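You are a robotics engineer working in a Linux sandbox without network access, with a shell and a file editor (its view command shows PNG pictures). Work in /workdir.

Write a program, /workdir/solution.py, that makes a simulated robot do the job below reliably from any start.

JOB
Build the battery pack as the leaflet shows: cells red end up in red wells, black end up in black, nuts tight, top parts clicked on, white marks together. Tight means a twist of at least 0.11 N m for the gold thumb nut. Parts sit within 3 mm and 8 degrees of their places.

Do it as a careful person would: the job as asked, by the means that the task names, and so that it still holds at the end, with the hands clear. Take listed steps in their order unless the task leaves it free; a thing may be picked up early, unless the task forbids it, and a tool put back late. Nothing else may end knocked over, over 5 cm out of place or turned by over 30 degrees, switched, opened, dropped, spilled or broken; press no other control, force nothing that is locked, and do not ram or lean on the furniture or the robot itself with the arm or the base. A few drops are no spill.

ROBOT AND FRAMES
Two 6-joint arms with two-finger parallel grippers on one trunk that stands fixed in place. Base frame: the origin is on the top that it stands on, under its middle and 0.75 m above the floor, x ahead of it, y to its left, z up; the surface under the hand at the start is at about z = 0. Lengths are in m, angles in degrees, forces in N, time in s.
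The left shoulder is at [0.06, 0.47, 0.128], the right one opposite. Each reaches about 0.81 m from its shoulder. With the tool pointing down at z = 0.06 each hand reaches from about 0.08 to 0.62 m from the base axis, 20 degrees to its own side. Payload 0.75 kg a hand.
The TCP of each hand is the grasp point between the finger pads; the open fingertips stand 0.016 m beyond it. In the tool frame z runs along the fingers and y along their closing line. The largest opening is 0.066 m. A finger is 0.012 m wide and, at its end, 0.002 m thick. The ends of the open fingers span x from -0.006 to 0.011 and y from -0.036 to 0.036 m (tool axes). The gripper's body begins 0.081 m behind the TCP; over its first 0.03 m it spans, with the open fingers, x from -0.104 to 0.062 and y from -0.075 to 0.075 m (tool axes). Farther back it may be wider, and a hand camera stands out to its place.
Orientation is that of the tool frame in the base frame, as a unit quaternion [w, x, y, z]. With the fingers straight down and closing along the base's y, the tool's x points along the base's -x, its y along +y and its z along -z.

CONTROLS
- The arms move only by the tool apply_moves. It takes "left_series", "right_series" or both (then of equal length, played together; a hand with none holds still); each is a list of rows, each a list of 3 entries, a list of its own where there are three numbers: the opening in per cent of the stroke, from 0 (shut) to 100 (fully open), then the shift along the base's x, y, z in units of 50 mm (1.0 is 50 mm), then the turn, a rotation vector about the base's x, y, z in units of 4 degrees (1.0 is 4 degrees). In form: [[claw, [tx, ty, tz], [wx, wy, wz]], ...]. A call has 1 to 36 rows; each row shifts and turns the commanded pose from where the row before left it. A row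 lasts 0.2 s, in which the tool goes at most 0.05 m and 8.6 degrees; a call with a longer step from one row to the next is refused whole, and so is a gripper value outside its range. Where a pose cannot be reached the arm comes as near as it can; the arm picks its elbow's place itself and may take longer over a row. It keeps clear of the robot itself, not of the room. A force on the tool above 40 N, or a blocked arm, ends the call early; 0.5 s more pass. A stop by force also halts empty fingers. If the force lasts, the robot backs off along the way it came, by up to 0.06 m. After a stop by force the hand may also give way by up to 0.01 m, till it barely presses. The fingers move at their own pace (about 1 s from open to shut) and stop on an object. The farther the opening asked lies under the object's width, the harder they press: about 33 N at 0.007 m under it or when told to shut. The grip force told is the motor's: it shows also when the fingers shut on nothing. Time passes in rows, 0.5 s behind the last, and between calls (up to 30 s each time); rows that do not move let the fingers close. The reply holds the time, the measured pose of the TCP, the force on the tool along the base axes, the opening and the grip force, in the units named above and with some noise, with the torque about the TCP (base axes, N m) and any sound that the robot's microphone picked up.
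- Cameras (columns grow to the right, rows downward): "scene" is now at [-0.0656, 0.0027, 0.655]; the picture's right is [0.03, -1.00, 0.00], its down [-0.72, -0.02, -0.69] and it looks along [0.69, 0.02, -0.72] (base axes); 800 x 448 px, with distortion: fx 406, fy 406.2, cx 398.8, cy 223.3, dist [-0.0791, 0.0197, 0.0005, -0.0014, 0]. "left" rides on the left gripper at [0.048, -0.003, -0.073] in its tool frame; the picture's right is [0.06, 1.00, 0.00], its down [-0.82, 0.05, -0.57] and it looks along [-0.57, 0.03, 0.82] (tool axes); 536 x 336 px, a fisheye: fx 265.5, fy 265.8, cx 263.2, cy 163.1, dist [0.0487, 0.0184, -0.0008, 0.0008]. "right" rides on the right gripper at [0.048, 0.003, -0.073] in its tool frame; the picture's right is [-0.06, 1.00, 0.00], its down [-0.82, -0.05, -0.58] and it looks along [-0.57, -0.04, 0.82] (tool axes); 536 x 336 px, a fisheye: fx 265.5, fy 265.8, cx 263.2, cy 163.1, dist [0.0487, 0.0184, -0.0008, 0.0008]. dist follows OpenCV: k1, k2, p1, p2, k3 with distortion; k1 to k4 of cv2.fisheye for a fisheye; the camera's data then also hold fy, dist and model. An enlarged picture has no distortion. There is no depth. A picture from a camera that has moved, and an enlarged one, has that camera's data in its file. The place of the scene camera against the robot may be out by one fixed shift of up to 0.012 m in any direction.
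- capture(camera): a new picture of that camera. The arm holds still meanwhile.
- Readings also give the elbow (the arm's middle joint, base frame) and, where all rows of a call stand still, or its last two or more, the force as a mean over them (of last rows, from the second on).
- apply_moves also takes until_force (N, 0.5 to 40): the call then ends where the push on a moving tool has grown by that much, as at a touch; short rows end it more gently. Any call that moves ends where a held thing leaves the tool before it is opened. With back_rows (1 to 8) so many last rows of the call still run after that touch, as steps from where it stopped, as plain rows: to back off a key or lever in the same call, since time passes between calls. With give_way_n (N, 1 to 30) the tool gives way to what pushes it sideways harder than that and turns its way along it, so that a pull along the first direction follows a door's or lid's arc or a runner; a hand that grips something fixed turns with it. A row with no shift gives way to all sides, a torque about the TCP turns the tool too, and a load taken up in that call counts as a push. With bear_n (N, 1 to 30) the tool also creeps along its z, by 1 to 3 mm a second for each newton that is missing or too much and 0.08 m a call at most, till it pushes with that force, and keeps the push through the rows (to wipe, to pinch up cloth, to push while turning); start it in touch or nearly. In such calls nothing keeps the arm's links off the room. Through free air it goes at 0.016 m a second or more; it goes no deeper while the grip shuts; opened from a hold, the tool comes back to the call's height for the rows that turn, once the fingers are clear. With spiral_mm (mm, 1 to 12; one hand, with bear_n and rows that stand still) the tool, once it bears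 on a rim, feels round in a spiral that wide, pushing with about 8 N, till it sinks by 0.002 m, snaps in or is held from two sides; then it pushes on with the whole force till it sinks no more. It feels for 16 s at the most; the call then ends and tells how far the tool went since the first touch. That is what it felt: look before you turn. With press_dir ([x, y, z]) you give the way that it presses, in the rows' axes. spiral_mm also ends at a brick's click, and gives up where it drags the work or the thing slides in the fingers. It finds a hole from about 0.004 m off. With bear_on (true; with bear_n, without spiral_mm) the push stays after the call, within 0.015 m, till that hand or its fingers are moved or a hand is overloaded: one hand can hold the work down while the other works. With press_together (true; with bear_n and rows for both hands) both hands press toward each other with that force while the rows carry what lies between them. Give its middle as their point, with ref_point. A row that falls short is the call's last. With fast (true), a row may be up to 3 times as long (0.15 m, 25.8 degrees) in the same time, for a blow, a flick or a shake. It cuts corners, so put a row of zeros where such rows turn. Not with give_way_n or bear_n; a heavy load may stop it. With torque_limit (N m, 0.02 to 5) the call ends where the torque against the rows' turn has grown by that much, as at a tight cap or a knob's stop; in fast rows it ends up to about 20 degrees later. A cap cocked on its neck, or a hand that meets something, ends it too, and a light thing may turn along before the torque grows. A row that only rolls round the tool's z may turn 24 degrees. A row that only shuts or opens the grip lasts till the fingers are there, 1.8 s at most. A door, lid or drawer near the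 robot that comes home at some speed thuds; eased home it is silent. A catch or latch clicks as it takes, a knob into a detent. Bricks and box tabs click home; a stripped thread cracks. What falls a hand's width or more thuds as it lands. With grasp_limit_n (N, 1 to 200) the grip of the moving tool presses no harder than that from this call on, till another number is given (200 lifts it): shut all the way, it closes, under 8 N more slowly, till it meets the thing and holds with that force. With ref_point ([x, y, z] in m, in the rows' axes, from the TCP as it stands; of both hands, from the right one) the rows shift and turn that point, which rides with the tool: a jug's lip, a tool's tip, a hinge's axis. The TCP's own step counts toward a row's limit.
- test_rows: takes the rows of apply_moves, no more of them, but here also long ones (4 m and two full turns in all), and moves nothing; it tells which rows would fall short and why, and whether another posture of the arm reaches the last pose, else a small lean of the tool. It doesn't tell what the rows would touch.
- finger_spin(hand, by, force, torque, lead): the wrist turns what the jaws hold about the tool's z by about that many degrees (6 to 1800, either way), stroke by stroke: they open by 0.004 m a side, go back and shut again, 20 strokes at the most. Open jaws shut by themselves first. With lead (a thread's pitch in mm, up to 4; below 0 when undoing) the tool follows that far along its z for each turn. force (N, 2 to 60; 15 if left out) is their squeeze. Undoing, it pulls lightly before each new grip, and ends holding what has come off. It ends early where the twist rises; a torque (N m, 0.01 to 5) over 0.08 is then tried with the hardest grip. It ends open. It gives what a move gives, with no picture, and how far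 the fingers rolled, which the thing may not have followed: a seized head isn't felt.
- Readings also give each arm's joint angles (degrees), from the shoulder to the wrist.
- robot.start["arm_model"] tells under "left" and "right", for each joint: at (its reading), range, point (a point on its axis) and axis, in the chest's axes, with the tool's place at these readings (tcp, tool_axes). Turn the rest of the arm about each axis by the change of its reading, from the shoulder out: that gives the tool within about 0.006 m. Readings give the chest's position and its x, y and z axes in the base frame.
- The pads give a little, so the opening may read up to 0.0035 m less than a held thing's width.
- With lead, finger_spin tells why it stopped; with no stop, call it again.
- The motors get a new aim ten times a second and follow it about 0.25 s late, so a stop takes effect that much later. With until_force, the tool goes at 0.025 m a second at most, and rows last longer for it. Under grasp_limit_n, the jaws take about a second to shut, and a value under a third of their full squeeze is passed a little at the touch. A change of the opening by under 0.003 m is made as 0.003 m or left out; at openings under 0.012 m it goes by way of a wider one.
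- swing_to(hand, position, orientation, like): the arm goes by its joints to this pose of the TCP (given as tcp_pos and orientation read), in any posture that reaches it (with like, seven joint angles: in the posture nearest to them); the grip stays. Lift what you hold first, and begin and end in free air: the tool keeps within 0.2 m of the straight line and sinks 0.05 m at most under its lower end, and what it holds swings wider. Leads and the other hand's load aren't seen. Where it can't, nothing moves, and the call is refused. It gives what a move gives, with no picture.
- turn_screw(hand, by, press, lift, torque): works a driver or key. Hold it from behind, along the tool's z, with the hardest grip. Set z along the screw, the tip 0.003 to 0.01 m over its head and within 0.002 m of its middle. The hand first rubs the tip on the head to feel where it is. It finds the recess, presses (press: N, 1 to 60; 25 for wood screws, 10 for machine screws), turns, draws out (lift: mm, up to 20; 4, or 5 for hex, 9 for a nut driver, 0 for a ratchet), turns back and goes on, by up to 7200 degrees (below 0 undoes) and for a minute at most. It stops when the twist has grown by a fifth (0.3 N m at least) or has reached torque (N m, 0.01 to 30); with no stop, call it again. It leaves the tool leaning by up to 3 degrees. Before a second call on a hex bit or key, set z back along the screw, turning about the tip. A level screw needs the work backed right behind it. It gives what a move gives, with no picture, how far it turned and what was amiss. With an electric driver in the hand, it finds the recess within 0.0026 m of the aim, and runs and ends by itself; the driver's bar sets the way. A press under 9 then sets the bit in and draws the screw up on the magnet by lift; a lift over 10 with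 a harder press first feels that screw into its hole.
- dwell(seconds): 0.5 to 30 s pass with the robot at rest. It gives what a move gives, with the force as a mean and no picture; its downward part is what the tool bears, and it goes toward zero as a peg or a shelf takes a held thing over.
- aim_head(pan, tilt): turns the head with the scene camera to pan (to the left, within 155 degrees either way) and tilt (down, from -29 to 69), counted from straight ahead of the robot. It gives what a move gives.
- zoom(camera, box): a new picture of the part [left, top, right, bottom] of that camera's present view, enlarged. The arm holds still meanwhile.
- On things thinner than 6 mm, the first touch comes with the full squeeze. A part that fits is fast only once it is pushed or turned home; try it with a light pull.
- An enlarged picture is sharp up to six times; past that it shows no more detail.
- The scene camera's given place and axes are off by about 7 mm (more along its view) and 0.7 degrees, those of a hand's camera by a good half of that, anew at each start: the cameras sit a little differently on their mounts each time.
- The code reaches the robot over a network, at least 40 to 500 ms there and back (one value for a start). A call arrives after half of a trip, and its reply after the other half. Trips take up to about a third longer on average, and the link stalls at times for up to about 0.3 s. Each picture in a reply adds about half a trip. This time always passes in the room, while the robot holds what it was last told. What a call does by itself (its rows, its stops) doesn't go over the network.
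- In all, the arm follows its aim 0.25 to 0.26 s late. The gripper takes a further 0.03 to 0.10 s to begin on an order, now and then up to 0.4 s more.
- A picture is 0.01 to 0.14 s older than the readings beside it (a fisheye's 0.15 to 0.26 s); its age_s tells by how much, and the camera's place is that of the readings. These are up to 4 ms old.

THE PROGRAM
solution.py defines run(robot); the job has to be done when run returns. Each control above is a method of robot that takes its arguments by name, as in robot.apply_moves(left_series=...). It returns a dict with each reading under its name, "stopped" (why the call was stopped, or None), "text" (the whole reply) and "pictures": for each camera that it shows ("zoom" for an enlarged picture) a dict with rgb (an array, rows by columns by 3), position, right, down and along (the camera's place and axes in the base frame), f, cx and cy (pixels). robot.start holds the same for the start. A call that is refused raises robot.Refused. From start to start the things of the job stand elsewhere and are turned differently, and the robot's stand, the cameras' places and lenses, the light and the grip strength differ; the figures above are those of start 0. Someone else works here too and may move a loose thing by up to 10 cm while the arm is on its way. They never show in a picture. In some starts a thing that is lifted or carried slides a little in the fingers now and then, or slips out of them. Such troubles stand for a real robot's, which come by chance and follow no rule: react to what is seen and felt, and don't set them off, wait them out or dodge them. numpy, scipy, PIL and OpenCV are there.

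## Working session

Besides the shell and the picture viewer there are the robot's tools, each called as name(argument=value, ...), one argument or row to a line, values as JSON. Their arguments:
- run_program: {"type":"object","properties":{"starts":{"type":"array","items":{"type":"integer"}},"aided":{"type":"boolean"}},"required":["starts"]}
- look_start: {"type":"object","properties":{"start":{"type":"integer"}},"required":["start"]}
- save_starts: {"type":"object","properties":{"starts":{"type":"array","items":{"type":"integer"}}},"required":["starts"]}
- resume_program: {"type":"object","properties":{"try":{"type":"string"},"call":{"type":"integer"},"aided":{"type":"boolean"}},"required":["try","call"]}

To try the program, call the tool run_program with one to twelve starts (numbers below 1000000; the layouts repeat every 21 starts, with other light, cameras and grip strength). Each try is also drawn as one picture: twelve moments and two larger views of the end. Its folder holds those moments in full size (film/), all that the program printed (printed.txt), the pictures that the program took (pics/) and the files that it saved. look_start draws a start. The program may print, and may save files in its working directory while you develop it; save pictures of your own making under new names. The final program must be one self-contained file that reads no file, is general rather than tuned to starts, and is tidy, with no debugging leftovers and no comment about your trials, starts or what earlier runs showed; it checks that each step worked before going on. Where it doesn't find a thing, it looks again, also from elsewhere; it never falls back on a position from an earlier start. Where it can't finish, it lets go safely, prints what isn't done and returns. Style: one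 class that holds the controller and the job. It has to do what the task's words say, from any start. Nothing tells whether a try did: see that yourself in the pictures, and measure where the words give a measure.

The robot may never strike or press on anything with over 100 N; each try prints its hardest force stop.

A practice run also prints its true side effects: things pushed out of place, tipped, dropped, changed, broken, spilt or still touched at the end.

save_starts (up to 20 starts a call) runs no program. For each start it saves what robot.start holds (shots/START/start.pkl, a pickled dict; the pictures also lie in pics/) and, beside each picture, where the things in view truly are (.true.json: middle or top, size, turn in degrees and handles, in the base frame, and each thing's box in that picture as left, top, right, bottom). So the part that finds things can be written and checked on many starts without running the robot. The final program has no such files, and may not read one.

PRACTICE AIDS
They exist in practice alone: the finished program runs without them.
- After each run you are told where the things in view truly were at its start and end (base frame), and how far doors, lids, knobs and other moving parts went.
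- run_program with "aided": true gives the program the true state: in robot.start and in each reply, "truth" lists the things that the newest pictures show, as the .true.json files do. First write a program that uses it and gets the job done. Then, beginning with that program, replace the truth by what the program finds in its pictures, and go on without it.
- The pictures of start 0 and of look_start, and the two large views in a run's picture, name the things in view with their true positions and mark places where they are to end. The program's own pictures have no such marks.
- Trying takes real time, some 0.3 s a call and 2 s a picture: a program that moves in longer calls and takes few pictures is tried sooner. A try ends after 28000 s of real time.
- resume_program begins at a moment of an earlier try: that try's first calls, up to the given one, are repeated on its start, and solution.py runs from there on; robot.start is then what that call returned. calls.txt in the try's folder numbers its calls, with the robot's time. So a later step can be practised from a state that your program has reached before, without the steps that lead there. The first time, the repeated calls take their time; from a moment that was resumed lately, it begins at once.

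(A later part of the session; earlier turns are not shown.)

```bash
cd /workdir; cat src/40_class.py
```

```text
# ---------------------------------------------------------------- the controller and the job

class PackBuilder:
    """Drives the arms and cameras, keeps a model of the bench, and builds the pack.

    A step that does not work out raises RuntimeError; the job then looks at the bench anew and tries again.
    """

    def __init__(self, robot):
        self.robot = robot
        self.lenses = dict(robot.start['pictures'])
        self.tints = {camera: [] for camera in self.lenses}
        self.fixtures, self.parts = [], []
        self.eye = self.holder = self.tray = self.plate = None
        self.clicks = 0
        self.arms = [self.new_arm('left', 1), self.new_arm('right', -1)]

    # ------------------------------------------------------------ readings

    def new_arm(self, name, side):
        arm = Record(name=name, side=side, shoulder=np.array([60, 470 * side, 128]), T=None, way=np.zeros(6),
                     rest=pose([330, 620 * side, 260], tool(30 * side, 0)), claw=100, held=None, width=0, shunned=[],
                     errors=0 * ERROR_SPREAD, doubt=np.diag(ERROR_SPREAD ** 2), calibrated=False)
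        self.read_arm(arm, self.robot.start)
        arm.given_mount = arm.mount = inverse(tool_pose(arm.shoulder, arm.read)) @ camera_pose(self.lenses[name])
        self.trust(arm)
        return arm

    def call(self, control, **arguments):
        reply = getattr(self.robot, control)(**arguments)
        heard = str(reply.get('heard'))
        self.clicks += ('click' in heard or 'snap' in heard) - ('pop' in heard)
        for arm in self.arms:
            if arm.name + '_tcp_pos' in reply:
                self.read_arm(arm, reply)
        return reply

    def read_arm(self, arm, reply):
        """Takes in the readings of an arm; what was known to hold only near its last pose fades."""
        arm.opening, arm.moment = 1000 * reply[arm.name + '_opening'], np.array(reply[arm.name + '_moment'])
        R = Rotation.from_quat(np.roll(reply[arm.name + '_orientation'], -1)).as_matrix()
        arm.read = joint_angles(arm.shoulder, pose(1000 * np.array(reply[arm.name + '_tcp_pos']), R))
        if arm.T is not None:
            fade = np.ones(len(arm.errors))
            fade[-6:] = np.exp(-apart(arm.T, true_pose(arm, arm.read)) @ [1, 3] / 200)
            arm.errors, arm.doubt = fade * arm.errors, np.outer(fade, fade) * arm.doubt
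            arm.doubt += np.diag((1 - fade ** 2) * ERROR_SPREAD ** 2)
        self.picture_arm(arm)

    def picture_arm(self, arm):
        arm.base, arm.T = arm.shoulder + arm.errors[6:9], true_pose(arm, arm.read)
        arm.bodies = arm_bodies(arm.base, arm.T, arm.opening)
        if arm.held:
            arm.held.T = arm.T @ arm.grip

    def other(self, arm):
        return self.arms[arm is self.arms[0]]

    # ------------------------------------------------------------ moving

    def trust(self, arm):
        """Takes a free arm to be at rest where its command, its sag and its friction put it."""
        arm.aim = arm.read
        arm.command = tool_pose(arm.shoulder, arm.read + sag(arm.read) + FRICTION * arm.way)

    def play(self, arm, path, rest=1, push=None, **limits):
        """Plays a path of joint readings and returns why it was cut short, if it was.

        Each joint is led by its sag and its friction, and by what it takes to bear down with the forces of a push.
        A hard push leaves the friction out, which would show as a sideways force and set off the force stop.
        """
        rows = []
        for k, read in enumerate(path):
            arm.way = np.where(np.abs(read - arm.aim) > 0.003, np.sign(read - arm.aim), arm.way)
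            lead = sag(read) + FRICTION * arm.way
            if push:
                lever = np.degrees(jacobian(arm.base, read + arm.errors[:6], push.point)[2])
                lead -= push.forces[k] * lever / STIFFNESS + FRICTION * arm.way * ramp(push.forces[k], 18, 26)
            target = tool_pose(arm.shoulder, read + lead)
            twist = twist_between(arm.command, target)
            count = int(max(norm(twist[:3]) / 48, norm(twist[3:]) / 8.3)) + 1
            rows += [[arm.claw, list(twist[:3] / count / 50), list(twist[3:] / count / 4)]] * count
            arm.aim, arm.command = read, target
        rows += [[arm.claw, [0, 0, 0], [0, 0, 0]]] * rest
        for first in range(0, len(rows), 36):
            reply = self.call('apply_moves', **{arm.name + '_series': rows[first:first + 36]}, **limits)
            if reply['stopped']:
                for one in self.arms:
                    gave_way = 10 * (one is arm and 'force' in reply['stopped'])
                    one.aim, one.command = one.read, shifted(tool_pose(one.shoulder, one.read), gave_way * Z)
                return reply['stopped']
            if 'out of reach' in reply['text']:
                self.trust(arm)
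                return 'a pose was out of reach'
        return None

    def drive(self, arm, path, rest=1, push=None):
        """Plays a path that has to run to its end."""
        if stopped := self.play(arm, path, rest, push):
            self.play(arm, [arm.aim], 2)
            self.trust(arm)
            raise RuntimeError(f'the {arm.name} arm was stopped ({stopped})')

    def set_jaws(self, arm, opening):
        arm.claw = float(np.clip(100 * opening / FULL_OPENING, 0, 100))
        self.drive(arm, [], rest=3)

    def glide(self, arm, T, pace=10):
        """Moves the hand on a straight line."""
        start = true_pose(arm, arm.aim)
        count = int(apart(start, T) @ [1, 3] / pace) + 1
        self.drive(arm, [reading_for(arm, between(start, T, (k + 1) / count)) for k in range(count)])

    def nudge(self, arm, T, point, slack, pace=6):
        """Moves the hand a short way, sparing joints that would have to turn back against their friction.

        slack tells how much a miss of the point and of the hand's turn matters along each axis.
        """
        wanted = wrap(reading_for(arm, T) - arm.aim)
        J = jacobian(arm.base, arm.aim + arm.errors[:6], point) / np.array(slack)[:, None]
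        choices = []
        for used in itertools.product((0, 1), repeat=6):
            A = J * used
            step = np.linalg.solve(A.T @ A + 1e-3 * np.eye(6), A.T @ J @ wanted)
            unsure = (step * arm.way < 0) * 0.7 * FRICTION + 0.03 * np.abs(step) + 0.01 * np.array(used)
            choices.append((norm(J @ (step - wanted)) ** 2 + norm(J * unsure) ** 2, step))
        step = min(choices, key=lambda choice: choice[0])[1]
        count = int(norm(jacobian(arm.base, arm.aim)[:3] @ step) / pace) + 1
        self.drive(arm, [arm.aim + step * (k + 1) / count for k in range(count)])

    def settle(self, arm, T, point, slack, tries=6):
        """Nudges a free hand till it is at a pose, within the slack."""
        local = place(inverse(T), point)
        for _ in range(tries):
            self.trust(arm)
            miss = np.r_[place(arm.T, local) - point, twist_between(T, arm.T)[3:]]
            if norm(miss / slack) < 1.2:
                break
            self.nudge(arm, T, point, slack)
        self.trust(arm)

    def obstacles(self, arm=None, without=None):
        """All that an arm must not run into."""
        bodies = self.fixtures + [part for part in self.lying() if part is not without]
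        return obstacle_set(bodies + (self.other(arm).bodies if arm else []))

    def travel(self, arm, T, opening=None):
        """Swings the arm by its joints to a pose, raised at the shoulder as far as the things on the way ask."""
        if opening is not None:
            arm.claw = float(np.clip(100 * opening / FULL_OPENING, 0, 100))
        start, goal, obstacles = arm.read, reading_for(arm, T), self.obstacles(arm)

        def rows_for(a, b):
            return max(np.abs(b - a).max() / 6, apart(true_pose(arm, a), true_pose(arm, b))[0] / 35) + 1e-3

        def cost_of(a, b, limit):
            cost = 0
            for share in np.linspace(1, 0, int(1.5 * rows_for(a, b)) + 1, endpoint=False):
                hand = true_pose(arm, a + share * (b - a))
                load = [body(arm.held.shape, hand @ arm.grip)] if arm.held else []
                movers = arm_bodies(arm.base, hand, arm.opening) + load
                gone, left = apart(hand, arm.T)[0], apart(hand, T)[0]
                cost += min(crowding(movers, obstacles, min(25, 0.4 * gone, 0.4 * left)), 100 if gone < 30 else BLOCKED)
                if cost > limit:
                    break
            return cost

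        best, corners = BLOCKED, None
        for lifts in sorted(itertools.product((0, 4, 9, 16, 26, 40), repeat=2), key=sum):
            way = [start, start - lifts[0] * np.eye(6)[1], goal - lifts[1] * np.eye(6)[1], goal]
            cost = 0.15 * sum(map(rows_for, way, way[1:]))
            for a, b in ((way[1], way[2]), (way[0], way[1]), (way[2], way[3])):
                if cost < best and norm(b - a) > 0:
                    cost += cost_of(a, b, best - cost)
            if cost < best:
                best, corners = cost, way
        if corners is None:
            arm.shunned.append(T)
            raise RuntimeError(f'no clear way for the {arm.name} arm')
        marks = np.cumsum([0] + list(map(rows_for, corners, corners[1:])))
        count = int(marks[-1]) + 4
        speeds = np.minimum(np.minimum(np.arange(1, count + 1) / 2, np.arange(count, 0, -1) / 4), 1)
        along = np.cumsum(speeds) / speeds.sum() * marks[-1]
        self.trust(arm)
        self.drive(arm, np.array([np.interp(along, marks, joint) for joint in np.transpose(corners)]).T)
        self.trust(arm)

    def park(self, arm):
        if apart(arm.T, arm.rest)[0] > 60:
            self.travel(arm, arm.rest)

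    # ------------------------------------------------------------ looking

    def scene(self):
        return self.fixtures + self.parts + self.arms[0].bodies + self.arms[1].bodies

    def view(self, camera, T, points, scene):
        """An enlarged picture of some points by a camera that is at pose T."""
        reply = self.call('zoom', camera=camera, box=zoom_box(self.lenses[camera], place(inverse(T), points)))
        return make_view(reply['pictures']['zoom'], T, scene, self.tints[camera])

    def head_view(self, points):
        return self.view('scene', self.eye, points, self.scene())

    def hand_view(self, arm, points):
        ahead = [thing for thing in self.scene() if not among(thing, arm.bodies[4:])]
        return self.view(arm.name, arm.T @ arm.mount, points, ahead)

    def both_views(self, arm, points):
        self.call('dwell', seconds=0.5)
        return self.head_view(points), self.hand_view(arm, points)

    def hand_freedom(self, arm, view):
        """The unknown motion of a hand with all that rides on it, as far as the arm's errors leave it open."""
        free = freedom([view] + arm.bodies + ([arm.held] if arm.held else []), arm.T[:3, 3], 1, 1)
        free.map = error_map(arm, arm.read)
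        free.prior = free.map @ arm.doubt @ free.map.T + np.diag(np.repeat([0.15, 0.04], 3) ** 2)
        return free

    def lying(self):
        return [part for part in self.parts if not among(part, [arm.held for arm in self.arms])]

    def pack(self):
        return [self.holder, self.plate] + [part for part in self.lying() if part.place]

    def landmarks(self):
        """What shows best where the pack stands: the holder, and the cover once it is on."""
        return [self.holder] + [part for part in self.pack()[2:] if part.kind is COVER]

    def pack_freedom(self, shift):
        """The unknown slide of the holder on the tray, with all that is seated on it."""
        return freedom(self.pack(), self.holder.T[:3, 3], [shift, shift, 0.001], [0.001, 0.001, shift / 2])

    def learn(self, arm, free, view):
        """Updates the arm's errors from where its hand was seen; a great surprise shakes what was learnt before."""
        if free.step @ inverse(free.prior) @ free.step > 40:
            more = np.diag(ERROR_SPREAD ** 2) / 4
            arm.doubt, free.prior = arm.doubt + more, free.prior + free.map @ more @ free.map.T
        gain = arm.doubt @ free.map.T @ inverse(free.prior)
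        seen = arm.bodies[4].T
        arm.errors = arm.errors + gain @ free.step
        arm.doubt = arm.doubt - gain @ (free.prior - free.doubt) @ gain.T
        arm.errors[-6:] += twist_between(true_pose(arm, arm.read), seen)
        arm.mount = inverse(seen) @ view.T
        if arm.held:
            arm.grip = inverse(seen) @ arm.held.T
        self.picture_arm(arm)

    def look(self, arm, part, shift, twist, reach=3, slide=0.7, also=()):
        """Measures a hand, a part and the pack from both sides, in pictures that also hold other poses of the part.

        shift and twist tell how far the part may be from where it is thought to be, and slide how far the pack.
        """
        tips = place(arm.T, around(TIP - 10 * Z, [12, arm.opening / 2 + 10, 15]))
        head, hand = views = self.both_views(arm, np.vstack([tips, *[surround(part, T) for T in (part.T, *also)]]))
        free, marks = self.hand_freedom(arm, hand), [mark for mark in self.landmarks() if mark is not part]
        fit([*itertools.product(views, [part] + marks + arm.bodies[:2]), (hand, self.tray)],
            [free, freedom([hand], hand.T[:3, 3], 0.15, 0.05), freedom([part], middle(part), shift, twist),
             self.pack_freedom(slide), *[freedom([cover], middle(cover), 0.3, 0.15) for cover in marks[1:]]], reach)
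        share, count = agreement(views, *marks)
        if count > 120 and share < 0.25:
            raise RuntimeError('the holder has moved')
        rate(views, part)
        self.learn(arm, free, hand)
        return views

    def floor(self, point):
        return TRAY_FLOOR * (np.abs(place(inverse(self.tray.T), point)[:2]) < TRAY.high[:2]).all()

    def find_fixtures(self, pan, tilt):
        """Finds the holder on its tray, which also tells how the head camera truly sits, and the leaflet."""
        self.call('aim_head', pan=pan, tilt=tilt)
        self.fixtures = []
        self.lenses['scene'] = self.call('capture', camera='scene')['pictures']['scene']
        self.eye = camera_pose(self.lenses['scene'])
        for y in (0, 200, -200):
            view = self.head_view(around([490, y, 20], [170, 250, 20]))
            found = [recognise(view, blob, [BASE], lambda _: TRAY_FLOOR + WELL_FLOOR)
                     for blob in blobs(view, RED) if 300 < blob.point[0] < 700 and blob.area > 500]
            if any(holder.score > 0.5 for holder in found):
                break
        else:
            raise RuntimeError('the holder was not found')
        seen = max(found, key=lambda holder: holder.score).T
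        T = pose([*seen[:2, 3], TRAY_FLOOR], turn(heading(seen[:, 0]) * Z))
        self.eye = shifted(self.eye, T[:3, 3] - seen[:3, 3])
        self.fixtures = [body(shape, T) for shape in (HOLDER, TRAY, HOLDER_PLATE, BENCH)]
        self.holder, self.tray, self.plate = self.fixtures[:3]
        close = self.head_view(place(T, around([0, 0, 50], [60, 110, 60])))
        views = self.tiles() + [close]
        frees = [freedom(views, self.eye[:3, 3], 7, 0.7),
                 freedom(self.fixtures, T[:3, 3], [30, 30, 0.01], [0.001, 0.001, 3])]
        fit([(close, self.holder)], frees, 5)
        fit([(close, self.holder)] + [(view, self.tray) for view in views[:-1]], frees, 8)
        self.eye = close.T
        self.find_leaflet()

    def find_leaflet(self):
        view = self.head_view(around([200, 0, 0], [170, 480, 0]))
        T = leaflet_pose(view)
        leaflet = [body(shape, T) for shape in (LEAFLET_FOOT, LEAFLET_SHEET, LEAFLET_RIBS)]
        view.scene += leaflet
        free = freedom(leaflet, middle(leaflet[0]), [10, 10, 0.01], [0.01, 0.01, 3])
        fit([(view, thing) for thing in leaflet[:2]], [free], 8)
        if agreement([view], leaflet[0])[0] < 0.4:
            raise RuntimeError('the leaflet was not found')
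        self.fixtures += leaflet

    def tiles(self):
        return [self.head_view(place(self.tray.T, around([-10, y, 20], [190, 230, 20]))) for y in (0, -360, 360)]

    def missing(self):
        return [kind for kind, count in KIT if sum(part.kind is kind for part in self.parts) < count]

    def search(self, view, close_up):
        """Adds the missing parts that a view shows; close_up takes a view of some points by the same camera."""
        for colour in (BLUE, TEAL, WHITE, ORANGE, GREEN, RED, GOLD):
            tried = []
            while kinds := [kind for kind in self.missing() if kind.colour == colour]:
                rest = unexplained(view)
                fresh = [blob for blob in blobs(rest, colour) if blob.area > 120 and in_frame(view, blob.pixel, 40)
                         and self.on_bench(blob.point) and all(norm(blob.pixel - pixel) > 5 for pixel in tried)]
                if not fresh:
                    break
                tried.append(fresh[0].pixel)
                point, size = fresh[0].point, max(kind.shape.radius for kind in kinds)
                close = unexplained(close_up(around(point, [1.2 * size, 1.2 * size, 20])))
                part = recognise(close, Record(point=point, pixel=project(close, point)), kinds, self.floor)
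                if part.score > 0.36:
                    part.place, part.fast = None, False
                    self.parts.append(part)
                    view.scene = view.scene + [part]

    def on_bench(self, point):
        x, y, _ = place(inverse(self.tray.T), point)
        return -260 < x < 200 and abs(y) < 620

    def loose(self, kind=None):
        return [part for part in self.lying() if not part.place and among(kind, (None, part.kind))]

    def find_pack(self, view):
        """Follows the holder, which lies loose on the tray, and looks for it farther off if it was moved."""
        pack, marks = self.pack(), self.landmarks()
        before, found = [thing.T for thing in pack], []
        for yaw in (None, 0, 15, -15, 30, -30, 50, -50, 70, -70, 90, -90):
            for thing, T in zip(pack, before):
                thing.T = about(before[0][:3, 3], (yaw or 0) * Z) @ T
            if yaw is not None:
                rough_fit([(view, pack)], [freedom(pack, self.holder.T[:3, 3], [100, 100, 0.001], 0.001)], 120)
                fit([(view, mark) for mark in marks], [self.pack_freedom(10)], 10)
            fit([(view, mark) for mark in marks], [self.pack_freedom(2)], 4)
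            share, count = agreement([view], *marks)
            found.append((share + 0.15 * (yaw is None), [thing.T for thing in pack]))
            if share > 0.5 or (yaw is None and count < 60):
                break
        for thing, T in zip(pack, max(found, key=lambda one: one[0])[1]):
            thing.T = T

    def survey(self):
        """Forgets the loose parts that are no longer where they were, and looks for those that are missing."""
        views = self.tiles()
        self.find_pack(views[0])
        for part in self.loose():
            share, count = agreement(views, part)
            if count > 15 and share < 0.3:
                self.forget(part)
        for view in views:
            view.scene = self.scene()
            self.search(view, self.head_view)

    def search_place(self, target):
        """Adds a part that was lost sight of if it shows in or just over a place."""
        kind, seat = target.kind, self.seat(target)
        guesses = [body(kind.shape, shifted(seat, share * kind.gates[0] * Z), kind=kind, place=target, fast=False)
                   for share in (0, 0.5, 1)]
        view = self.head_view(surround(guesses[1], guesses[1].T))
        for part in guesses:
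            view.scene = self.scene() + [part]
            fit([(view, part)], [freedom([part], middle(part), 1.5, 3)], 4)
            part.score = agreement([view], part)[0] * min(1, best_shift(view, [part], 2)[1] + 0.3)
        part = max(guesses, key=lambda guess: guess.score)
        self.note('guess', guesses)
        if part.score > 0.32:
            part.place = target if self.in_place(part) else None
            self.parts.append(part)

    def hunt(self, target):
        """Looks for the part for a place with the arms out of the way, and then from above with the hands' cameras."""
        for arm in self.arms:
            self.park(arm)
        self.survey()
        if not self.loose(target.kind):
            self.search_place(target)
        for x, y in itertools.product((90, -110), (110, -110, 330, -330)):
            if self.loose(target.kind) or self.occupant(target):
                break
            spot, arm = place(self.tray.T, [x, y, 0]), self.arms[y < 0]
            self.park(self.other(arm))
            poses = [pose(spot, tool(azimuth, lean)) @ pose(-290 * arm.mount[:3, 2] - arm.mount[:3, 3])
                     for azimuth in range(0, 360, 30) for lean in (-35, -25, -15, 0, 15)]
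            if self.attempt(self.go_to_best, arm, poses, FULL_OPENING):
                view = self.hand_view(arm, around(spot, [130, 140, 0]))
                self.search(view, lambda points: self.hand_view(arm, points))

    def best_pose(self, arms, poses, opening):
        """The arm and the one of these hand poses that suit each other best."""
        obstacles, least, best = self.obstacles(), BLOCKED, None
        for arm in arms:
            for cost, T in zip(posture_cost(arm, np.array(poses)) + aversion(arm, np.array(poses)), poses):
                if cost < least and (cost := cost + crowding(arm_bodies(arm.base, T, opening), obstacles)) < least:
                    least, best = cost, (arm, T)
        if not best:
            raise RuntimeError('no hand can get there')
        return best

    def go_to_best(self, arm, poses, opening):
        self.travel(*self.best_pose([arm], poses, 90), opening)

    def find_mount(self, arm):
        """Finds how a hand's camera truly sits, from the outlines of the fingers at two openings against the tray."""
        spots = [place(self.holder.T, [x, arm.side * y, z]) for x in (-90, -50) for y in (230, 300) for z in (125, 150)]
        self.go_to_best(arm, [pose(spot, tool(0, 0)) for spot in spots], 50)
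        pairs = []
        for opening in (50, 16):
            self.set_jaws(arm, opening)
            view = self.hand_view(arm, place(arm.T, around(TIP - 15 * Z, [20, 45, 25])))
            pairs += [(view, tip) for tip in arm.bodies[:2]]
        views = [view for view, _ in pairs[::2]]
        shifts = np.array(list(itertools.product(range(-11, 12), range(-11, 12), range(-17, 18)))) @ view.T[:3, :3].T
        best = shifts[sum(darkness(view, tip, shifts) for view, tip in pairs).argmax()]
        for view in views:
            view.T = shifted(view.T, best)
        fit(pairs, [freedom(views, view.T[:3, 3], 1.5, 0.4)], 1.5)
        arm.mount = inverse(arm.T) @ view.T
        self.note('mount', arm, pairs)

    def calibrate(self, arm):
        """Learns an arm's errors from views of the holder in several postures, in which the holder has to stay put."""
        arm.errors, arm.doubt, arm.mount = 0 * ERROR_SPREAD, np.diag(ERROR_SPREAD ** 2), arm.given_mount
        self.picture_arm(arm)
        self.find_mount(arm)
        stood, centre, sightings = self.holder.T, place(self.holder.T, [0, 0, 30]), 0
        azimuth = heading(centre - arm.base)
        for turned, lean, rolled, reach in ((0, 20, 0, 45), (25, 35, 35, 25), (-25, 25, -35, 15)):
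            self.go_to_best(arm, [pose(centre + lift * Z, tool(azimuth + turned, lean + more) @ turn(rolled * Z))
                                  @ pose([-40, 0, -140]) for more in (0, 10, 20) for lift in (0, 30, 60, 90)], 30)
            head, hand = self.both_views(arm, np.vstack([place(arm.T, around(TIP - 15 * Z, [20, 35, 25])),
                                                         place(self.holder.T, around([0, 0, 50], [45, 95, 55]))]))
            free = self.hand_freedom(arm, hand)
            rough_fit([(hand, [self.holder]), (head, arm.bodies[:5])], [free], reach)
            marks = [(hand, self.holder), (hand, self.tray)]
            fit(marks + [(hand, part) for part in self.parts], [free], 10)
            fit(marks, [free], 8)
            fit(marks + list(itertools.product((head, hand), arm.bodies[:2])),
                [free, freedom([hand], hand.T[:3, 3], 1, 0.2)], 3)
            if agreement([hand], self.holder)[0] > 0.4:
                self.learn(arm, free, hand)
                sightings += 1
            self.picture_arm(arm)
        self.park(arm)
        self.find_pack(self.head_view(place(stood, around([0, 0, 50], [150, 200, 50]))))
        arm.calibrated = sightings > 1 and apart(stood, self.holder.T)[0] < 4
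```

```bash
cd /workdir; cat src/25_parts.py src/30_vision.py src/35_search.py
```

```text
# ---------------------------------------------------------------- the kit

WELLS = [(x, y, RED if (x > 0) == (y == 0) else BLACK) for x in (16.5, -16.5) for y in (38, 0, -38)]
POSTS = (78, -78)
TRAY_FLOOR, WELL_FLOOR, SPACER_SEAT, LINK_SEAT, COVER_SEAT, STUD_TOP = 5, 12, 56, 71, 93, 107
CELL_LENGTH, COVER_FACE = 65, 6
NUT_OPENING, SWING_STEP = 36, 7.5
FIRM_FEEL, LIGHT_FEEL = (3, 4, 5, 5, 5, 5, 5, 5, 5), (3, 2.5, 2.5, 2.5, 2.5, 2.5, 2.5, 4, 5)
STUD_AT, SOCKET_AT, FRAME_AT = (12, 40), (-12, 16), (0, -27)

HOLDER = solid(*[tube(colour, x, y, (WELL_FLOOR, 26), 13.45, 9.6) for x, y, colour in WELLS],
               *[tube(WHITE, x, y, (WELL_FLOOR - 0.2, WELL_FLOOR + 0.1), 6) for x, y, _ in WELLS],
               *[tube(BLACK, 0, y, (WELL_FLOOR, SPACER_SEAT), 8.3) for y in POSTS],
               *[tube(BLACK, 0, y, (SPACER_SEAT, COVER_SEAT), 5) for y in POSTS],
               *[tube(STEEL, 0, y, (COVER_SEAT, STUD_TOP), 2.4) for y in POSTS],
               box(YELLOW, 34.3, 75.2, (WELL_FLOOR, 20), 7.6, 9), box(WHITE, 38, 0, (WELL_FLOOR, 12.2), 4.6, 35))
HOLDER_PLATE = solid(box(GREY, 0, 0, (0, WELL_FLOOR), 45, 95))
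FITTINGS = [*frame(GREY, 0, 0, (0, 4.4), 140, 420, 3.8),
            *[tube(GREY, x, y, (0, 14), 12.9, 10.5) for x in (25, 85) for y in (-170, -225, -280)],
            *[box(GREY, -75, -250 + y, (0, 11.5), 34.7, 3.7) for y in (-55, 55)],
            *[box(GREY, -80, 250 + y, (0, 11.5), 32.5, 3.7) for y in (-55, 55)],
            box(GREY, 0, 250, (0, 8.4), 5.5, 17)]
TRAY, TRAY_FITTINGS = solid(box(GREY, 0, 0, (-TRAY_FLOOR, 0), 140, 420), *FITTINGS), solid(*FITTINGS)
BENCH = solid(box(MAT, -150, 0, (-TRAY_FLOOR - 30, -TRAY_FLOOR), 340, 700))

LEAFLET_FOOT = solid(box(STEEL, 0, 0, (0, 2), 96, 210))
LEAFLET_SHEET = solid(hull(WHITE, [(x + dx, y, z + 0.6 * dx) for x, z in ((96, 4), (-54, 265)) for dx in (0, -3)
                                   for y in (-210, 210)]))
LEAFLET_RIBS = solid(hull(ANY, [(x, y, z) for x, z in ((90, 2), (-85, 2), (-25, 200)) for y in (-128, 128)]))

UPRIGHT, INVERTED, ON_SIDE, ON_EDGE = np.eye(3), turn(180 * X), turn(90 * Y), turn(90 * X)
SPINS = np.arange(0, 360, 15)
LEANS = np.arange(-175, 181, 5)


def grasp(T, width, cost=0.0, skew=0):
    """A hand's pose in the frame of a part; the span is what the jaws meet, which is wider where they come askew."""
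    span = (width + 10 * abs(np.sin(np.radians(skew)))) / np.cos(np.radians(skew))
    return Record(T=T, width=width, cost=cost, skew=skew, span=span)


def grasps(point, width, azimuths, cost=0.0, leans=LEANS, deeper=0.0, higher=0.0):
    """Grasps with the fingertips' middle at a point of the part, for each azimuth and lean of the tool.

    A leaning tool goes so much deeper and higher, which keeps the fingertips' corners well placed.
    """
    found = []
    for azimuth, lean in itertools.product(azimuths, leans):
        slant = np.sin(np.radians(lean))
        ahead = deeper * slant * turn(azimuth * Z) @ X + higher * abs(slant) * Z
        found.append(grasp(pose(point + ahead, tool(azimuth, lean)) @ pose(-TIP), width, cost))
    return found


def kind(name, shape, holds, colour, spins, rests, gates, push):
    """A kind of part.

    colour marks it in a picture, spins are the turns that leave it alike and rests its ways to lie;
    gates are the heights over its seat at which it meets something, and push is the force that seats it.
    """
    shape.least, shape.ample, shape.probes = 3, 25, thinned(shape.points, 6)
    return Record(name=name, shape=shape, colour=colour, spins=hinge(2, np.array(spins)), rests=rests,
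                  grasps=holds, gates=gates, push=push)


FROM_ABOVE, FROM_BELOW = LEANS[np.abs(LEANS) <= 90], LEANS[np.abs(LEANS) >= 90]
ALONG_X, ALONG_Y = (0, 180), (90, 270)

CELL = kind(
    'cell',
    solid(tube(STEEL, 0, 0, (-0.1, 0), 7.6), tube(BLACK, 0, 0, (0, 11.3), 9), tube(TEAL, 0, 0, (11.3, 52.7), 9),
          tube(RED, 0, 0, (52.7, CELL_LENGTH), 9), tube(STEEL, 0, 0, (CELL_LENGTH, 65.2), 4.2)),
    [hold for depth, cost in ((15, 0), (10, 1)) for z, leans in ((CELL_LENGTH - depth, FROM_ABOVE), (depth, FROM_BELOW))
     for hold in grasps(z * Z, 18, [0], cost, leans, deeper=2.5)],
    colour=TEAL, spins=SPINS, rests=[UPRIGHT, INVERTED, ON_SIDE], gates=[14], push=10)
SPACER = kind(
    'spacer frame',
    solid(*[tube(WHITE, x, y, (0, 10), 12.85, 9.6) for x, y, _ in WELLS],
          *[tube(WHITE, 0, y, (0, 10), 10.5, 5.6) for y in POSTS], box(WHITE, 0, 0, (0, 10), 4, 70),
          *[box(WHITE, x, y, (3, 10), 2.6, 8) for x in (-16.5, 16.5) for y in (-19, 19)]),
    [hold for y in (0, 38, -38) for hold in grasps(y * Y + 3 * Z, 58.7, ALONG_Y, abs(y) / 20, FROM_ABOVE, deeper=2)]
    + grasps(-78 * Y + 3 * Z, 21, [*range(30, 151, 15), *range(210, 331, 15)], 4, FROM_ABOVE, deeper=2),
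    colour=WHITE, spins=(0, 180), rests=[UPRIGHT], gates=[36, 21], push=6)
LINK = kind(
    'link',
    solid(*[tube(ORANGE, x, 0, (0, 10), 12.45) for x in (-16.5, 16.5)], box(ORANGE, 0, 0, (7, 10), 16.5, 9),
          box(ORANGE, 0, 0, (10, 22), 16, 5.9)),
    grasps(15 * Z, 12, [0], 0, FROM_ABOVE) + grasps(15.5 * Z, 32, [90], 0.5, FROM_ABOVE, deeper=1)
    + grasps(5 * Z, 58, [90], 2),
    colour=ORANGE, spins=(0, 180), rests=[UPRIGHT, INVERTED, ON_EDGE], gates=[7], push=8)
COVER = kind(
    'cover',
    solid(box(BLUE, 0, 0, (1.8, COVER_FACE), 27.8, 91.9), *[tube(BLACK, 0, y, (5.9, 6.05), 3.3) for y in POSTS],
          tube(YELLOW, *STUD_AT, (6, 15.3), 5.4), box(GREEN, *SOCKET_AT, (6, 14), 5.4, 17.1),
          *frame(BLACK, *FRAME_AT, (6, 11.3), 12.8, 20.8, 2.4), box(WHITE, 17.1, FRAME_AT[1], (6, 6.2), 2.2, 6)),
    [hold for y, aside in ((0, 0), (30, 2), (-30, 2), (55, 5), (-55, 5)) for z, shallow in ((0, 0), (2.8, 2))
     for hold in grasps(y * Y + z * Z, 56, ALONG_Y, aside + shallow, FROM_ABOVE, higher=5)],
    colour=BLUE, spins=(0,), rests=[UPRIGHT], gates=[14], push=5)
NUT = kind(
    'nut',
    solid(tube(GOLD, 0, 0, (0, 5), 6.3), tube(GOLD, 0, 0, (5, 14), 11), tube(BLACK, 0, 0, (-0.05, 14.05), 2.7)),
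    grasps(8 * Z, 22, [0], deeper=2),
    colour=GOLD, spins=SPINS, rests=[UPRIGHT, turn(45 * Y), INVERTED, ON_SIDE], gates=[8.5], push=3)
CAP = kind(
    'cap',
    solid(tube(YELLOW, 0, 0, (0, 15.5), 8.8)),
    grasps(8 * Z, 17.6, [0], deeper=2),
    colour=GOLD, spins=SPINS, rests=[UPRIGHT, ON_SIDE], gates=[9.5], push=34)
FUSE = kind(
    'fuse',
    solid(box(GREEN, 0, 0, (9.8, 28), 3.8, 14), box(GREEN, 0, 0, (28, 31), 4.9, 14.8),
          *[box(WHITE, 0, y, (0, 9.8), 0.4, 4.1) for y in (-8.5, 8.5)]),
    grasps(19 * Z, 28, [0], 0.5) + grasps(23 * Z, 28, [0], 1.5) + grasps(18 * Z, 8, [90], 0, FROM_ABOVE),
    colour=GREEN, spins=(0, 180), rests=[turn(86 * Y), UPRIGHT], gates=[10], push=34)
MODULE = kind(
    'module',
    solid(box(BLACK, 0, 0, (0, 10.2), 9.9, 18.1), box(RED, 0, 0, (10.2, 12), 12.55, 20.05),
          *[box(BLACK, -3, y, (12, 12.4), 5.3, 4.1) for y in (-12, 0, 12)], box(WHITE, 9.9, 0, (12, 12.2), 2.1, 7)),
    grasps(8 * Z, 25, ALONG_Y, higher=6) + grasps(8 * Z, 40, ALONG_X, 0.3, higher=6),
    colour=RED, spins=(0,), rests=[UPRIGHT, INVERTED], gates=[5.3], push=34)
BASE = kind('holder', HOLDER, [], colour=RED, spins=(0,), rests=[UPRIGHT], gates=[], push=0)
KIT = [(COVER, 1), (CELL, 6), (SPACER, 1), (LINK, 3), (FUSE, 1), (MODULE, 1), (NUT, 2), (CAP, 1)]


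def target_place(name, kind, at, R=UPRIGHT, on=None):
    """A place of the pack, in the frame of the holder or of the part that it lies on."""
    return Record(name=name, kind=kind, T=pose(at, R), on=on)


PLACES = ([target_place('a cell in a red well', CELL, [x, y, WELL_FLOOR]) for x, y, colour in WELLS if colour == RED]
          + [target_place('a cell in a black well', CELL, [x, y, WELL_FLOOR + CELL_LENGTH], INVERTED)
             for x, y, colour in WELLS if colour == BLACK]
          + [target_place('the spacer frame', SPACER, [0, 0, SPACER_SEAT])]
          + [target_place('a link', LINK, [0, y, LINK_SEAT]) for y in (-38, 0, 38)]
          + [target_place('the cover', COVER, [0, 0, COVER_SEAT])]
          + [target_place('a thumb nut', NUT, [0, y, COVER_SEAT + COVER_FACE]) for y in POSTS]
          + [target_place('the balance module', MODULE, [*FRAME_AT, COVER_FACE], on=COVER),
             target_place('the fuse', FUSE, [*SOCKET_AT, COVER_FACE], on=COVER),
             target_place('the dust cap', CAP, [*STUD_AT, COVER_FACE], on=COVER)])
# ---------------------------------------------------------------- vision

SWELL = 0.4


def camera_pose(picture):
    u, _, vt = np.linalg.svd(np.column_stack([picture['right'], picture['down'], picture['along']]))
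    return pose(1000 * np.array(picture['position']), u @ vt)


def zoom_box(picture, points):
    """The part of a camera's distorted picture that holds these points of its frame."""
    k, size = picture['dist'], np.array(picture['rgb'].shape[1::-1])
    out, ahead = norm(points[:, :2], axis=1, keepdims=True) + 1e-9, points[:, 2:]
    r = np.minimum(np.arctan2(out, ahead), 1) if len(k) == 4 else np.minimum(out / np.maximum(ahead, 1), 1.5)
    distorted = r * (1 + k[0] * r ** 2 + k[1] * r ** 4)
    pixels = [picture['cx'], picture['cy']] + picture['f'] * distorted * points[:, :2] / out
    low, high = np.clip([pixels.min(0), pixels.max(0)], 0, size)
    half = np.maximum((high - low) / 2, 40)
    centre = np.clip((low + high) / 2, half, size - half)
    return [int(edge) for edge in np.r_[centre - half, centre + half]]


def make_view(picture, T, scene, tints):
    """A pinhole picture of a scene from camera pose T, balanced so that the tray comes out mid grey.

    tints gathers the tray's colour in the pictures of this camera. Where little of the tray shows, anything dull
    stands in for its brightness, and also for its colour as long as that is unknown.
    """
    rgb = picture['rgb'].astype(np.float32)
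    view = Record(T=T, scene=scene, f=picture['f'], centre=np.array([picture['cx'], picture['cy']]),
                  size=np.array(rgb.shape[1::-1]), shares={})
    columns, rows = np.mgrid[4:view.size[0]:12, 4:view.size[1]:12].reshape(2, -1)
    grey = cast(scene, T[:3, 3], sight(view, np.c_[columns, rows]))[1] == GREY
    if grey.mean() > 0.25:
        tints.append(unit(np.median(rgb[rows, columns][grey], axis=0)) * np.sqrt(3))
    if tints:
        rgb /= np.median(tints, axis=0)
    few = rgb[rows, columns]
    if grey.mean() <= 0.25:
        value = few.max(1)
        grey = (value - few.min(1) < 0.17 * value) & (value > 62) & (value < 215)
    if grey.mean() > 0.03:
        rgb *= 128 / np.median(few[grey], axis=None if tints else 0)
    view.rgb = cv2.GaussianBlur(rgb, (0, 0), 0.7)
    return view


def project(view, points):
    p = place(inverse(view.T), points)
    return view.centre + view.f * p[..., :2] / np.maximum(p[..., 2:], 1)


def sight(view, pixels):
    """The unit rays through pixels."""
    p = (np.asarray(pixels, float) - view.centre) / view.f
    return unit(np.concatenate([p, np.ones_like(p[..., :1])], -1)) @ view.T[:3, :3].T


def at_height(view, pixels, z):
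    rays = sight(view, pixels)
    return view.T[:3, 3] + rays * (z - view.T[2, 3]) / np.minimum(rays[..., 2:], -1e-3)


def in_frame(view, pixels, margin=3):
    return ((pixels > margin) & (pixels < view.size - 1 - margin)).all(-1)


def pixels_per_mm(view, point):
    return view.f / max((point - view.T[:3, 3]) @ view.T[:3, 2], 20)


def among(thing, things):
    return any(thing is other for other in things)


def colour_shares(rgb):
    """How well each pixel of a float image fits each colour class, from 0 to 1, along a new last axis."""
    hue, saturation, value = cv2.split(cv2.cvtColor(rgb, cv2.COLOR_RGB2HSV))
    lit = ramp(saturation * value, 8, 22)

    def vivid(centre, width, least):
        return ramp(np.abs(wrap(hue - centre)), width + 7, width) * ramp(saturation, least - 0.12, least + 0.05) * lit

    plain = 1 - ramp(saturation, 0.2, 0.38) * lit
    green = np.maximum(vivid(130, 14, 0.52), vivid(133, 10, 0.3) * ramp(saturation * value, 36, 50))
    shares = [vivid(357, 11, 0.33), vivid(24, 8, 0.38), vivid(54, 17, 0.36), vivid(49, 9, 0.42), green,
              vivid(187, 12, 0.45), vivid(226, 14, 0.35), plain * ramp(value, 85, 165), plain * ramp(value, 115, 70),
              plain * ramp(value, 20, 45) * ramp(value, 225, 180), plain,
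              vivid(150, 18, 0.18), np.ones_like(hue)]
    return np.stack(shares, -1)


def coarse_shares(view, cell):
    """The colour shares of the view in square cells of so many pixels, with a stricter white."""
    if cell not in view.shares:
        width, height = view.size // cell
        small = cv2.resize(view.rgb[:height * cell, :width * cell], (width, height), interpolation=cv2.INTER_AREA)
        shares = colour_shares(small).astype(np.float32)
        shares[..., WHITE] *= ramp(small.max(2), 145, 180)
        view.shares[cell] = shares
    return view.shares[cell]


def visible_edges(view, thing):
    """The body's edge points that the view should show, with what it should show to either side of them."""
    eye = view.T[:3, 3]
    local, tangents = outline(thing.shape, place(inverse(thing.T), eye))
    points = place(thing.T, local)
    pixels = project(view, points)
    index = np.flatnonzero(in_frame(view, pixels, 6) & ((points - eye) @ view.T[:3, 2] > 25))
    distance = norm(points[index] - eye, axis=1)
    index = index[cast(view.scene, eye, unit(points[index] - eye))[0] > distance - 0.5]
    along = unit(project(view, points[index] + 0.1 * tangents[index] @ thing.T[:3, :3].T) - pixels[index])
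    across = along[:, ::-1] * [1, -1]
    slot = np.c_[pixels[index] // 5, np.abs(along[:, 0]) > 0.7]
    single = np.unique(slot, axis=0, return_index=True)[1]
    index, across = index[single], across[single]
    beside = np.vstack([pixels[index] + side * across for side in (-2, 2)])
    _, colours, normals, _ = cast(view.scene, eye, sight(view, beside))
    colours, normals = colours.reshape(2, -1), normals.reshape(2, -1, 3)
    shade = BRIGHTNESS[colours] * (0.5 + 0.5 * np.maximum(normals[..., 2], 0))
    alike = (normals[0] * normals[1]).sum(1) > 0.7
    creased = ~alike & (np.abs(shade[0] - shade[1]) > 0.15 * shade.max(0)) & ~np.isin(colours[0], (BLACK, GOLD))
    keep = (colours[0] != colours[1]) | creased
    plain = np.isin(colours, (BLACK, GREY, WHITE)).all(0) | (colours[0] == colours[1])
    contrast = np.log(shade[1] / shade[0])
    rise = np.where(plain & (np.abs(contrast) > 0.3), np.sign(contrast), 0)
    return Record(local=local[index[keep]], across=across[keep], colours=colours[:, keep], rise=rise[keep])


def edge_scores(view, pixels, edges, reach):
    """How much the picture looks like each expected edge, at each whole step across it within reach."""
    steps = np.arange(-reach - 4, reach + 5)
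    along = edges.across[:, ::-1] * [1, -1]
    grid = pixels[:, None] + steps[:, None] * edges.across[:, None]
    profile = sum(cv2.remap(view.rgb, (grid + s * along[:, None]).astype(np.float32), None, cv2.INTER_LINEAR,
                            borderMode=cv2.BORDER_REPLICATE) for s in (-1.3, 0, 1.3)) / 3
    change = (profile[:, 2:] - profile[:, :-2]) / 2
    slope = norm(change, axis=2)
    shares = colour_shares(profile)
    shares[..., [GOLD, MAT]] = np.maximum(shares[..., [GOLD, MAT]], 0.6)  # gold mirrors, and cameras bleach the mat
    rows = np.arange(len(pixels))
    before, after = shares[rows, 1:-7, edges.colours[0]], shares[rows, 7:-1, edges.colours[1]]
    swapped = shares[rows, 1:-7, edges.colours[1]] * shares[rows, 7:-1, edges.colours[0]]
    differ = ((edges.colours[0] != edges.colours[1]) & (edges.rise == 0))[:, None]
    inner = slope[:, 3:-3]
    score = inner / (inner + 6) * ramp(inner, 1.2, 2.5) * (0.12 + 0.88 * before) * (0.12 + 0.88 * after)
    score *= np.where(differ, 1 - 0.7 * swapped, 1) * (change[:, 3:-3].sum(2) * edges.rise[:, None] >= 0)
    return score, slope[:, 2:-2]


def find_edges(view, thing, reach):
    """The body's visible edge points, with where the picture shows each of them and how surely."""
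    edges = visible_edges(view, thing)
    edges.pixels, edges.sure, edges.reach = project(view, place(thing.T, edges.local)), np.zeros(0), reach
    if len(edges.local):
        score, slope = edge_scores(view, edges.pixels, edges, reach)
        steps = np.arange(-reach, reach + 1)
        score = score * (slope[:, 1:-1] >= np.maximum(slope[:, :-2], slope[:, 2:]))
        best = (score * np.exp(-0.4 * (steps / reach) ** 2)).argmax(1)
        rows = np.arange(len(best))
        a, b, c = (slope[rows, best + k] for k in range(3))
        offset = steps[best] + np.clip(0.5 * (a - c) / np.minimum(a - 2 * b + c, -1e-6), -0.5, 0.5)
        edges.pixels += offset[:, None] * edges.across
        edges.sure = np.where(score[rows, best] > 0.06, score[rows, best], 0)
    return edges


def edge_errors(view, thing, edges):
    return ((edges.pixels - project(view, place(thing.T, edges.local))) * edges.across).sum(1)


def agreement(views, *things):
    """The share of the bodies' expected edges that the views show, and the number of those expected."""
    hits = []
    for view, thing in itertools.product(views, things):
        edges = find_edges(view, thing, 3)
        slack = np.clip(0.45 * pixels_per_mm(view, middle(thing)), 1.4, 2.5)
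        hits += list((edges.sure > 0.12) & (np.abs(edge_errors(view, thing, edges)) < slack))
    return sum(hits) / (len(hits) + 2), len(hits)


def darkness(view, thing, shifts):
    """How much darker the picture is just inside a black body's outline than outside, for each shift of the view."""
    edges = visible_edges(view, thing)
    outward = np.where(edges.colours[0] == BLACK, 4, -4)[:, None] * edges.across
    pixels = project(view, place(thing.T, edges.local) - shifts[:, None])
    shade = np.log(cv2.GaussianBlur(view.rgb.max(2), (0, 0), 1.5) + 8)
    inside, outside = (cv2.remap(shade, (pixels + side * outward).astype(np.float32), None, cv2.INTER_LINEAR,
                                 borderMode=cv2.BORDER_REPLICATE) for side in (-1, 1))
    return np.clip(outside - inside, -0.3, 1).sum(1)


def freedom(members, pivot, shift, twist):
    """One unknown motion of bodies or views, with its expected shift and twist about a pivot."""
    spread = np.r_[np.ones(3) * shift, np.ones(3) * twist]
    return Record(members=members, pivot=np.array(pivot, float), step=np.zeros(6), prior=np.diag(spread ** 2))


def adjust(matches, freedoms, strictness):
    """One robust least-squares step of the freedoms toward matched edge points."""
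    H = block_diag(*[inverse(f.prior) for f in freedoms])
    g = -H @ np.concatenate([f.step for f in freedoms])
    for view, thing, edges in matches:
        points, error = place(thing.T, edges.local), edge_errors(view, thing, edges)
        seen = place(inverse(view.T), points)
        pull = np.c_[edges.across, -(edges.across * seen[:, :2]).sum(1) / seen[:, 2]]
        pull = (pull * view.f / seen[:, 2:]) @ view.T[:3, :3].T
        J = np.zeros((len(points), len(g)))
        for k, f in enumerate(freedoms):
            sign = among(thing, f.members) - among(view, f.members)
            if sign:
                J[:, 6 * k:6 * k + 6] = sign * np.c_[pull, np.radians(np.cross(points - f.pivot, pull))]
        tolerance = edges.reach / strictness
        weight = edges.sure / (1 + (error / tolerance) ** 2) ** 2
        weight *= 60 / (60 + weight.sum()) * 3 / max(tolerance, 1) ** 2
        # Rounded and mirroring edges make a body seem a little too large or too small, which must not pass for range.
        swell = ((edges.pixels - project(view, middle(thing))) * edges.across).sum(1) * SWELL / thing.shape.radius
        weighted = J.T * weight - np.outer(J.T @ (weight * swell), weight * swell) / (1 + weight @ swell ** 2)
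        H += weighted @ J
        g += weighted @ error
    covariance = inverse(H)
    for k, (f, step) in enumerate(zip(freedoms, (covariance @ g).reshape(-1, 6))):
        motion = shifted(about(f.pivot, step[3:]), step[:3])
        for member in f.members:
            member.T = motion @ member.T
        f.step, f.pivot = f.step + step, f.pivot + step[:3]
        f.doubt = covariance[6 * k:6 * k + 6, 6 * k:6 * k + 6]


def fit(pairs, freedoms, reach):
    """Moves the freedoms till the edges of each (view, body) pair lie on those of the picture, within reach."""
    for share in (1, 0.7, 0.4, 0.2, 0):
        matches = [(view, thing, find_edges(view, thing, int(np.clip(
            share * reach * pixels_per_mm(view, middle(thing)), 3, 24)))) for view, thing in pairs]
        for strictness in (1.7, 2.5, 3.3):
            adjust(matches, freedoms, strictness)


def best_shift(view, bodies, reach):
    """The shift in pixels, within reach, that lays the bodies' colours best over the picture, and how well."""
    pixels = project(view, np.vstack([place(b.T, b.shape.points) for b in bodies]))
    low, high = np.maximum(pixels.min(0) - 12, 0), np.minimum(pixels.max(0) + 12, view.size - 1)
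    if (high - low < 12).any():
        return np.zeros(2), 0.0
    cell = int(np.clip(np.sqrt(np.prod(high - low)) / 45, 2, 6))
    shares = coarse_shares(view, cell)
    low, high = (low // cell).astype(int), np.minimum(high // cell, np.array(shares.shape[1::-1]) - 1).astype(int)
    grid = np.stack(np.meshgrid(*map(np.arange, low, high + 1)), -1)
    _, colour, _, which = cast(view.scene, view.T[:3, 3], sight(view, (grid.reshape(-1, 2) + 0.5) * cell - 0.5))
    colour, which = colour.reshape(grid.shape[:2]), which.reshape(grid.shape[:2])
    own = np.isin(which, [i for i, b in enumerate(view.scene) if among(b, bodies)])
    span = int(reach // cell) + 1
    total, area = np.zeros((2 * span + 1,) * 2, np.float32), 0
    for paint in range(GREY):
        mask = (own & (colour == paint)).astype(np.float32)
        if mask.sum() > 3:
            rim = cv2.dilate(mask, np.ones((7, 7))) * (colour != paint) * (own | (colour != BLACK))
            worth = (0.4 if paint in (BLACK, WHITE) else 1) / np.sqrt(mask.sum())
            window = np.pad(shares[..., paint], span)[low[1]:high[1] + 2 * span + 1, low[0]:high[0] + 2 * span + 1]
            kernel = mask - rim * min(1, 0.8 * mask.sum() / (rim.sum() + 1))
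            total += worth * cv2.matchTemplate(window, kernel.astype(np.float32), cv2.TM_CCORR)
            area += worth * mask.sum()
    if not area:
        return np.zeros(2), 0.0
    offsets = np.stack(np.meshgrid(*[np.arange(-span, span + 1)] * 2), -1) * cell
    total = total / area * (1 - 0.1 * (offsets ** 2).sum(-1) / reach ** 2)
    best = np.unravel_index(total.argmax(), total.shape)
    return offsets[best].astype(float), float(total[best])


def rough_fit(groups, freedoms, reach):
    """Moves the freedoms till the colours of each (view, bodies) group lie over those of the picture."""
    matches = []
    for view, bodies in groups:
        edges = visible_edges(view, bodies[0])
        if len(edges.local) > 10:
            point = edges.local.mean(0)
            shift, score = best_shift(view, bodies, reach * pixels_per_mm(view, place(bodies[0].T, point)))
            if score > 0.25:
                pixel = project(view, place(bodies[0].T, point)) + shift
                matches.append((view, bodies[0], Record(local=np.array([point, point]), across=np.eye(2), reach=30,
                                                        pixels=np.array([pixel, pixel]), sure=np.full(2, 600.0))))
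    for _ in range(2):
        adjust(matches, freedoms, 1)


def rate(views, part):
    """Scores how well a part fits the views; if it fits badly and is free to move, it may fit better some way off."""
    part.score = agreement(views, part)[0]
    if part.score < 0.5 and not part.fast:
        T, free = part.T, freedom([part], middle(part), 15, 8)
        rough_fit([(view, [part]) for view in views], [free], 20)
        fit([(view, part) for view in views], [free], 6)
        score = agreement(views, part)[0]
        part.T, part.score = (part.T, score) if score > part.score + 0.1 else (T, part.score)
# ---------------------------------------------------------------- finding things

def unexplained(view):
    """A copy of the view in which the parts of its scene are painted over."""
    cell = 2
    vivid = coarse_shares(view, cell)[..., :BLACK].max(2) > 0.2
    rows, columns = np.nonzero(vivid)
    colours = cast(view.scene, view.T[:3, 3], sight(view, (np.c_[columns, rows] + 0.5) * cell - 0.5))[1]
    known = np.zeros(vivid.shape, np.uint8)
    known[rows, columns] = colours < BLACK
    known = cv2.resize(cv2.dilate(known, np.ones((3, 3))), tuple(view.size), interpolation=cv2.INTER_NEAREST)
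    return Record(**{**vars(view), 'shares': {}, 'rgb': np.where(known[..., None], np.float32(128), view.rgb)})


def blobs(view, colour):
    """The middles of the patches of a colour at the height of the tray, with their areas, largest first."""
    cell = 2
    mask = cv2.morphologyEx((coarse_shares(view, cell)[..., colour] > 0.5).astype(np.uint8), cv2.MORPH_OPEN,
                            np.ones((2, 2)))
    count, labels = cv2.connectedComponents(cv2.dilate(mask, np.ones((3, 3))))
    found = []
    for k in range(1, count):
        pixels = (np.argwhere((labels == k) & (mask > 0))[:, ::-1] + 0.5) * cell - 0.5
        point = at_height(view, pixels.mean(0), 15)
        found.append(Record(pixel=pixels.mean(0), point=point,
                            area=len(pixels) * (cell / pixels_per_mm(view, point)) ** 2))
    return sorted(found, key=lambda blob: -blob.area)


def laid(view, kind, R, pixel, floor):
    """The pose of a part, turned by R, that rests on the floor with its middle at a pixel."""
    centre = R @ kind.shape.middle
    rise = centre[2] - (kind.shape.points @ R[2]).min()
    point = at_height(view, pixel, floor(at_height(view, pixel, TRAY_FLOOR + rise)) + rise)
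    return pose(point - centre, R)


def recognise(view, blob, kinds, floor):
    """The part of one of these kinds that best explains a blob; its score is the share of its edges that show."""
    scene, tried = view.scene, []
    scale = pixels_per_mm(view, blob.point)
    for kind in kinds:
        size = kind.shape.radius
        for R in kind.rests:
            if any(part.kind is kind and part.score > 0.55 for part in tried):
                break
            guesses = []
            for yaw in range(0, 360 // len(kind.spins) if abs(R[2, 2]) > 0.9 else 360, 15):
                part = body(kind.shape, laid(view, kind, turn(yaw * Z) @ R, blob.pixel, floor), kind=kind)
                view.scene = scene + [part]
                shift, part.overlap = best_shift(view, [part], 0.8 * size * scale)
                part.T = laid(view, kind, part.T[:3, :3], blob.pixel + shift, floor)
                guesses.append(part)
            for part in sorted(guesses, key=lambda guess: -guess.overlap)[:2 if len(kind.spins) > 1 else 4]:
                view.scene = scene + [part]
                tilt = max(size / 18, 2.5)
                fit([(view, part)], [freedom([part], middle(part), [10, 10, size / 12], [tilt, tilt, 10])],
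                    0.14 * size)
                share, count = agreement([view], part)
                part.score = share * min(1, best_shift(view, [part], 2)[1] + 0.3)
                part.worth = (part.score - 0.3) * np.sqrt(count) * (1 if R is kind.rests[0] else 0.75)
                tried.append(part)
    view.scene = scene
    return max(tried, key=lambda part: part.worth)


def level(part):
    """Takes a part that seems nearly level to be level."""
    for R in part.kind.rests:
        up = part.T[:3, :3] @ R[2]
        if angle(up, Z) < 2.2:
            part.T = about(middle(part), turn_onto(up, Z)) @ part.T


def leaflet_pose(view):
    """Where the leaflet's foot best fits a patch without mat that has mat behind it and to its sides."""
    step, half = 3, LEAFLET_FOOT.high[:2]
    grid = np.moveaxis(np.mgrid[-100:520:step, -600:600:step, 0:1], 0, -1)[:, :, 0]
    red, green, _ = cv2.split(cv2.remap(cv2.blur(view.rgb, (3, 3)), project(view, grid).astype(np.float32), None,
                                        cv2.INTER_LINEAR))
    greenness = (green - red) / (green + red + 20)
    mat = ramp(greenness / np.percentile(greenness[green > 0], 80), 0.2, 0.5).astype(np.float32)
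    patch = np.moveaxis(np.mgrid[-180:181:step, -270:271:step], 0, -1)
    found = []
    for yaw in range(-20, 21, 2):
        local = patch @ turn(yaw * Z)[:2, :2]
        outside = (np.abs(local) - half).max(2)
        inside, border = (band & (local[..., 0] < 20) for band in (outside < 0, np.abs(outside - 8) < 8))
        fits = cv2.matchTemplate(mat, (border / border.sum() - inside / inside.sum()).astype(np.float32),
                                 cv2.TM_CCORR)
        i, j = np.unravel_index(fits.argmax(), fits.shape)
        found.append(Record(score=fits[i, j], T=pose(grid[i, j] - np.r_[patch[0, 0], 0], turn(yaw * Z))))
    return max(found, key=lambda guess: guess.score).T
```

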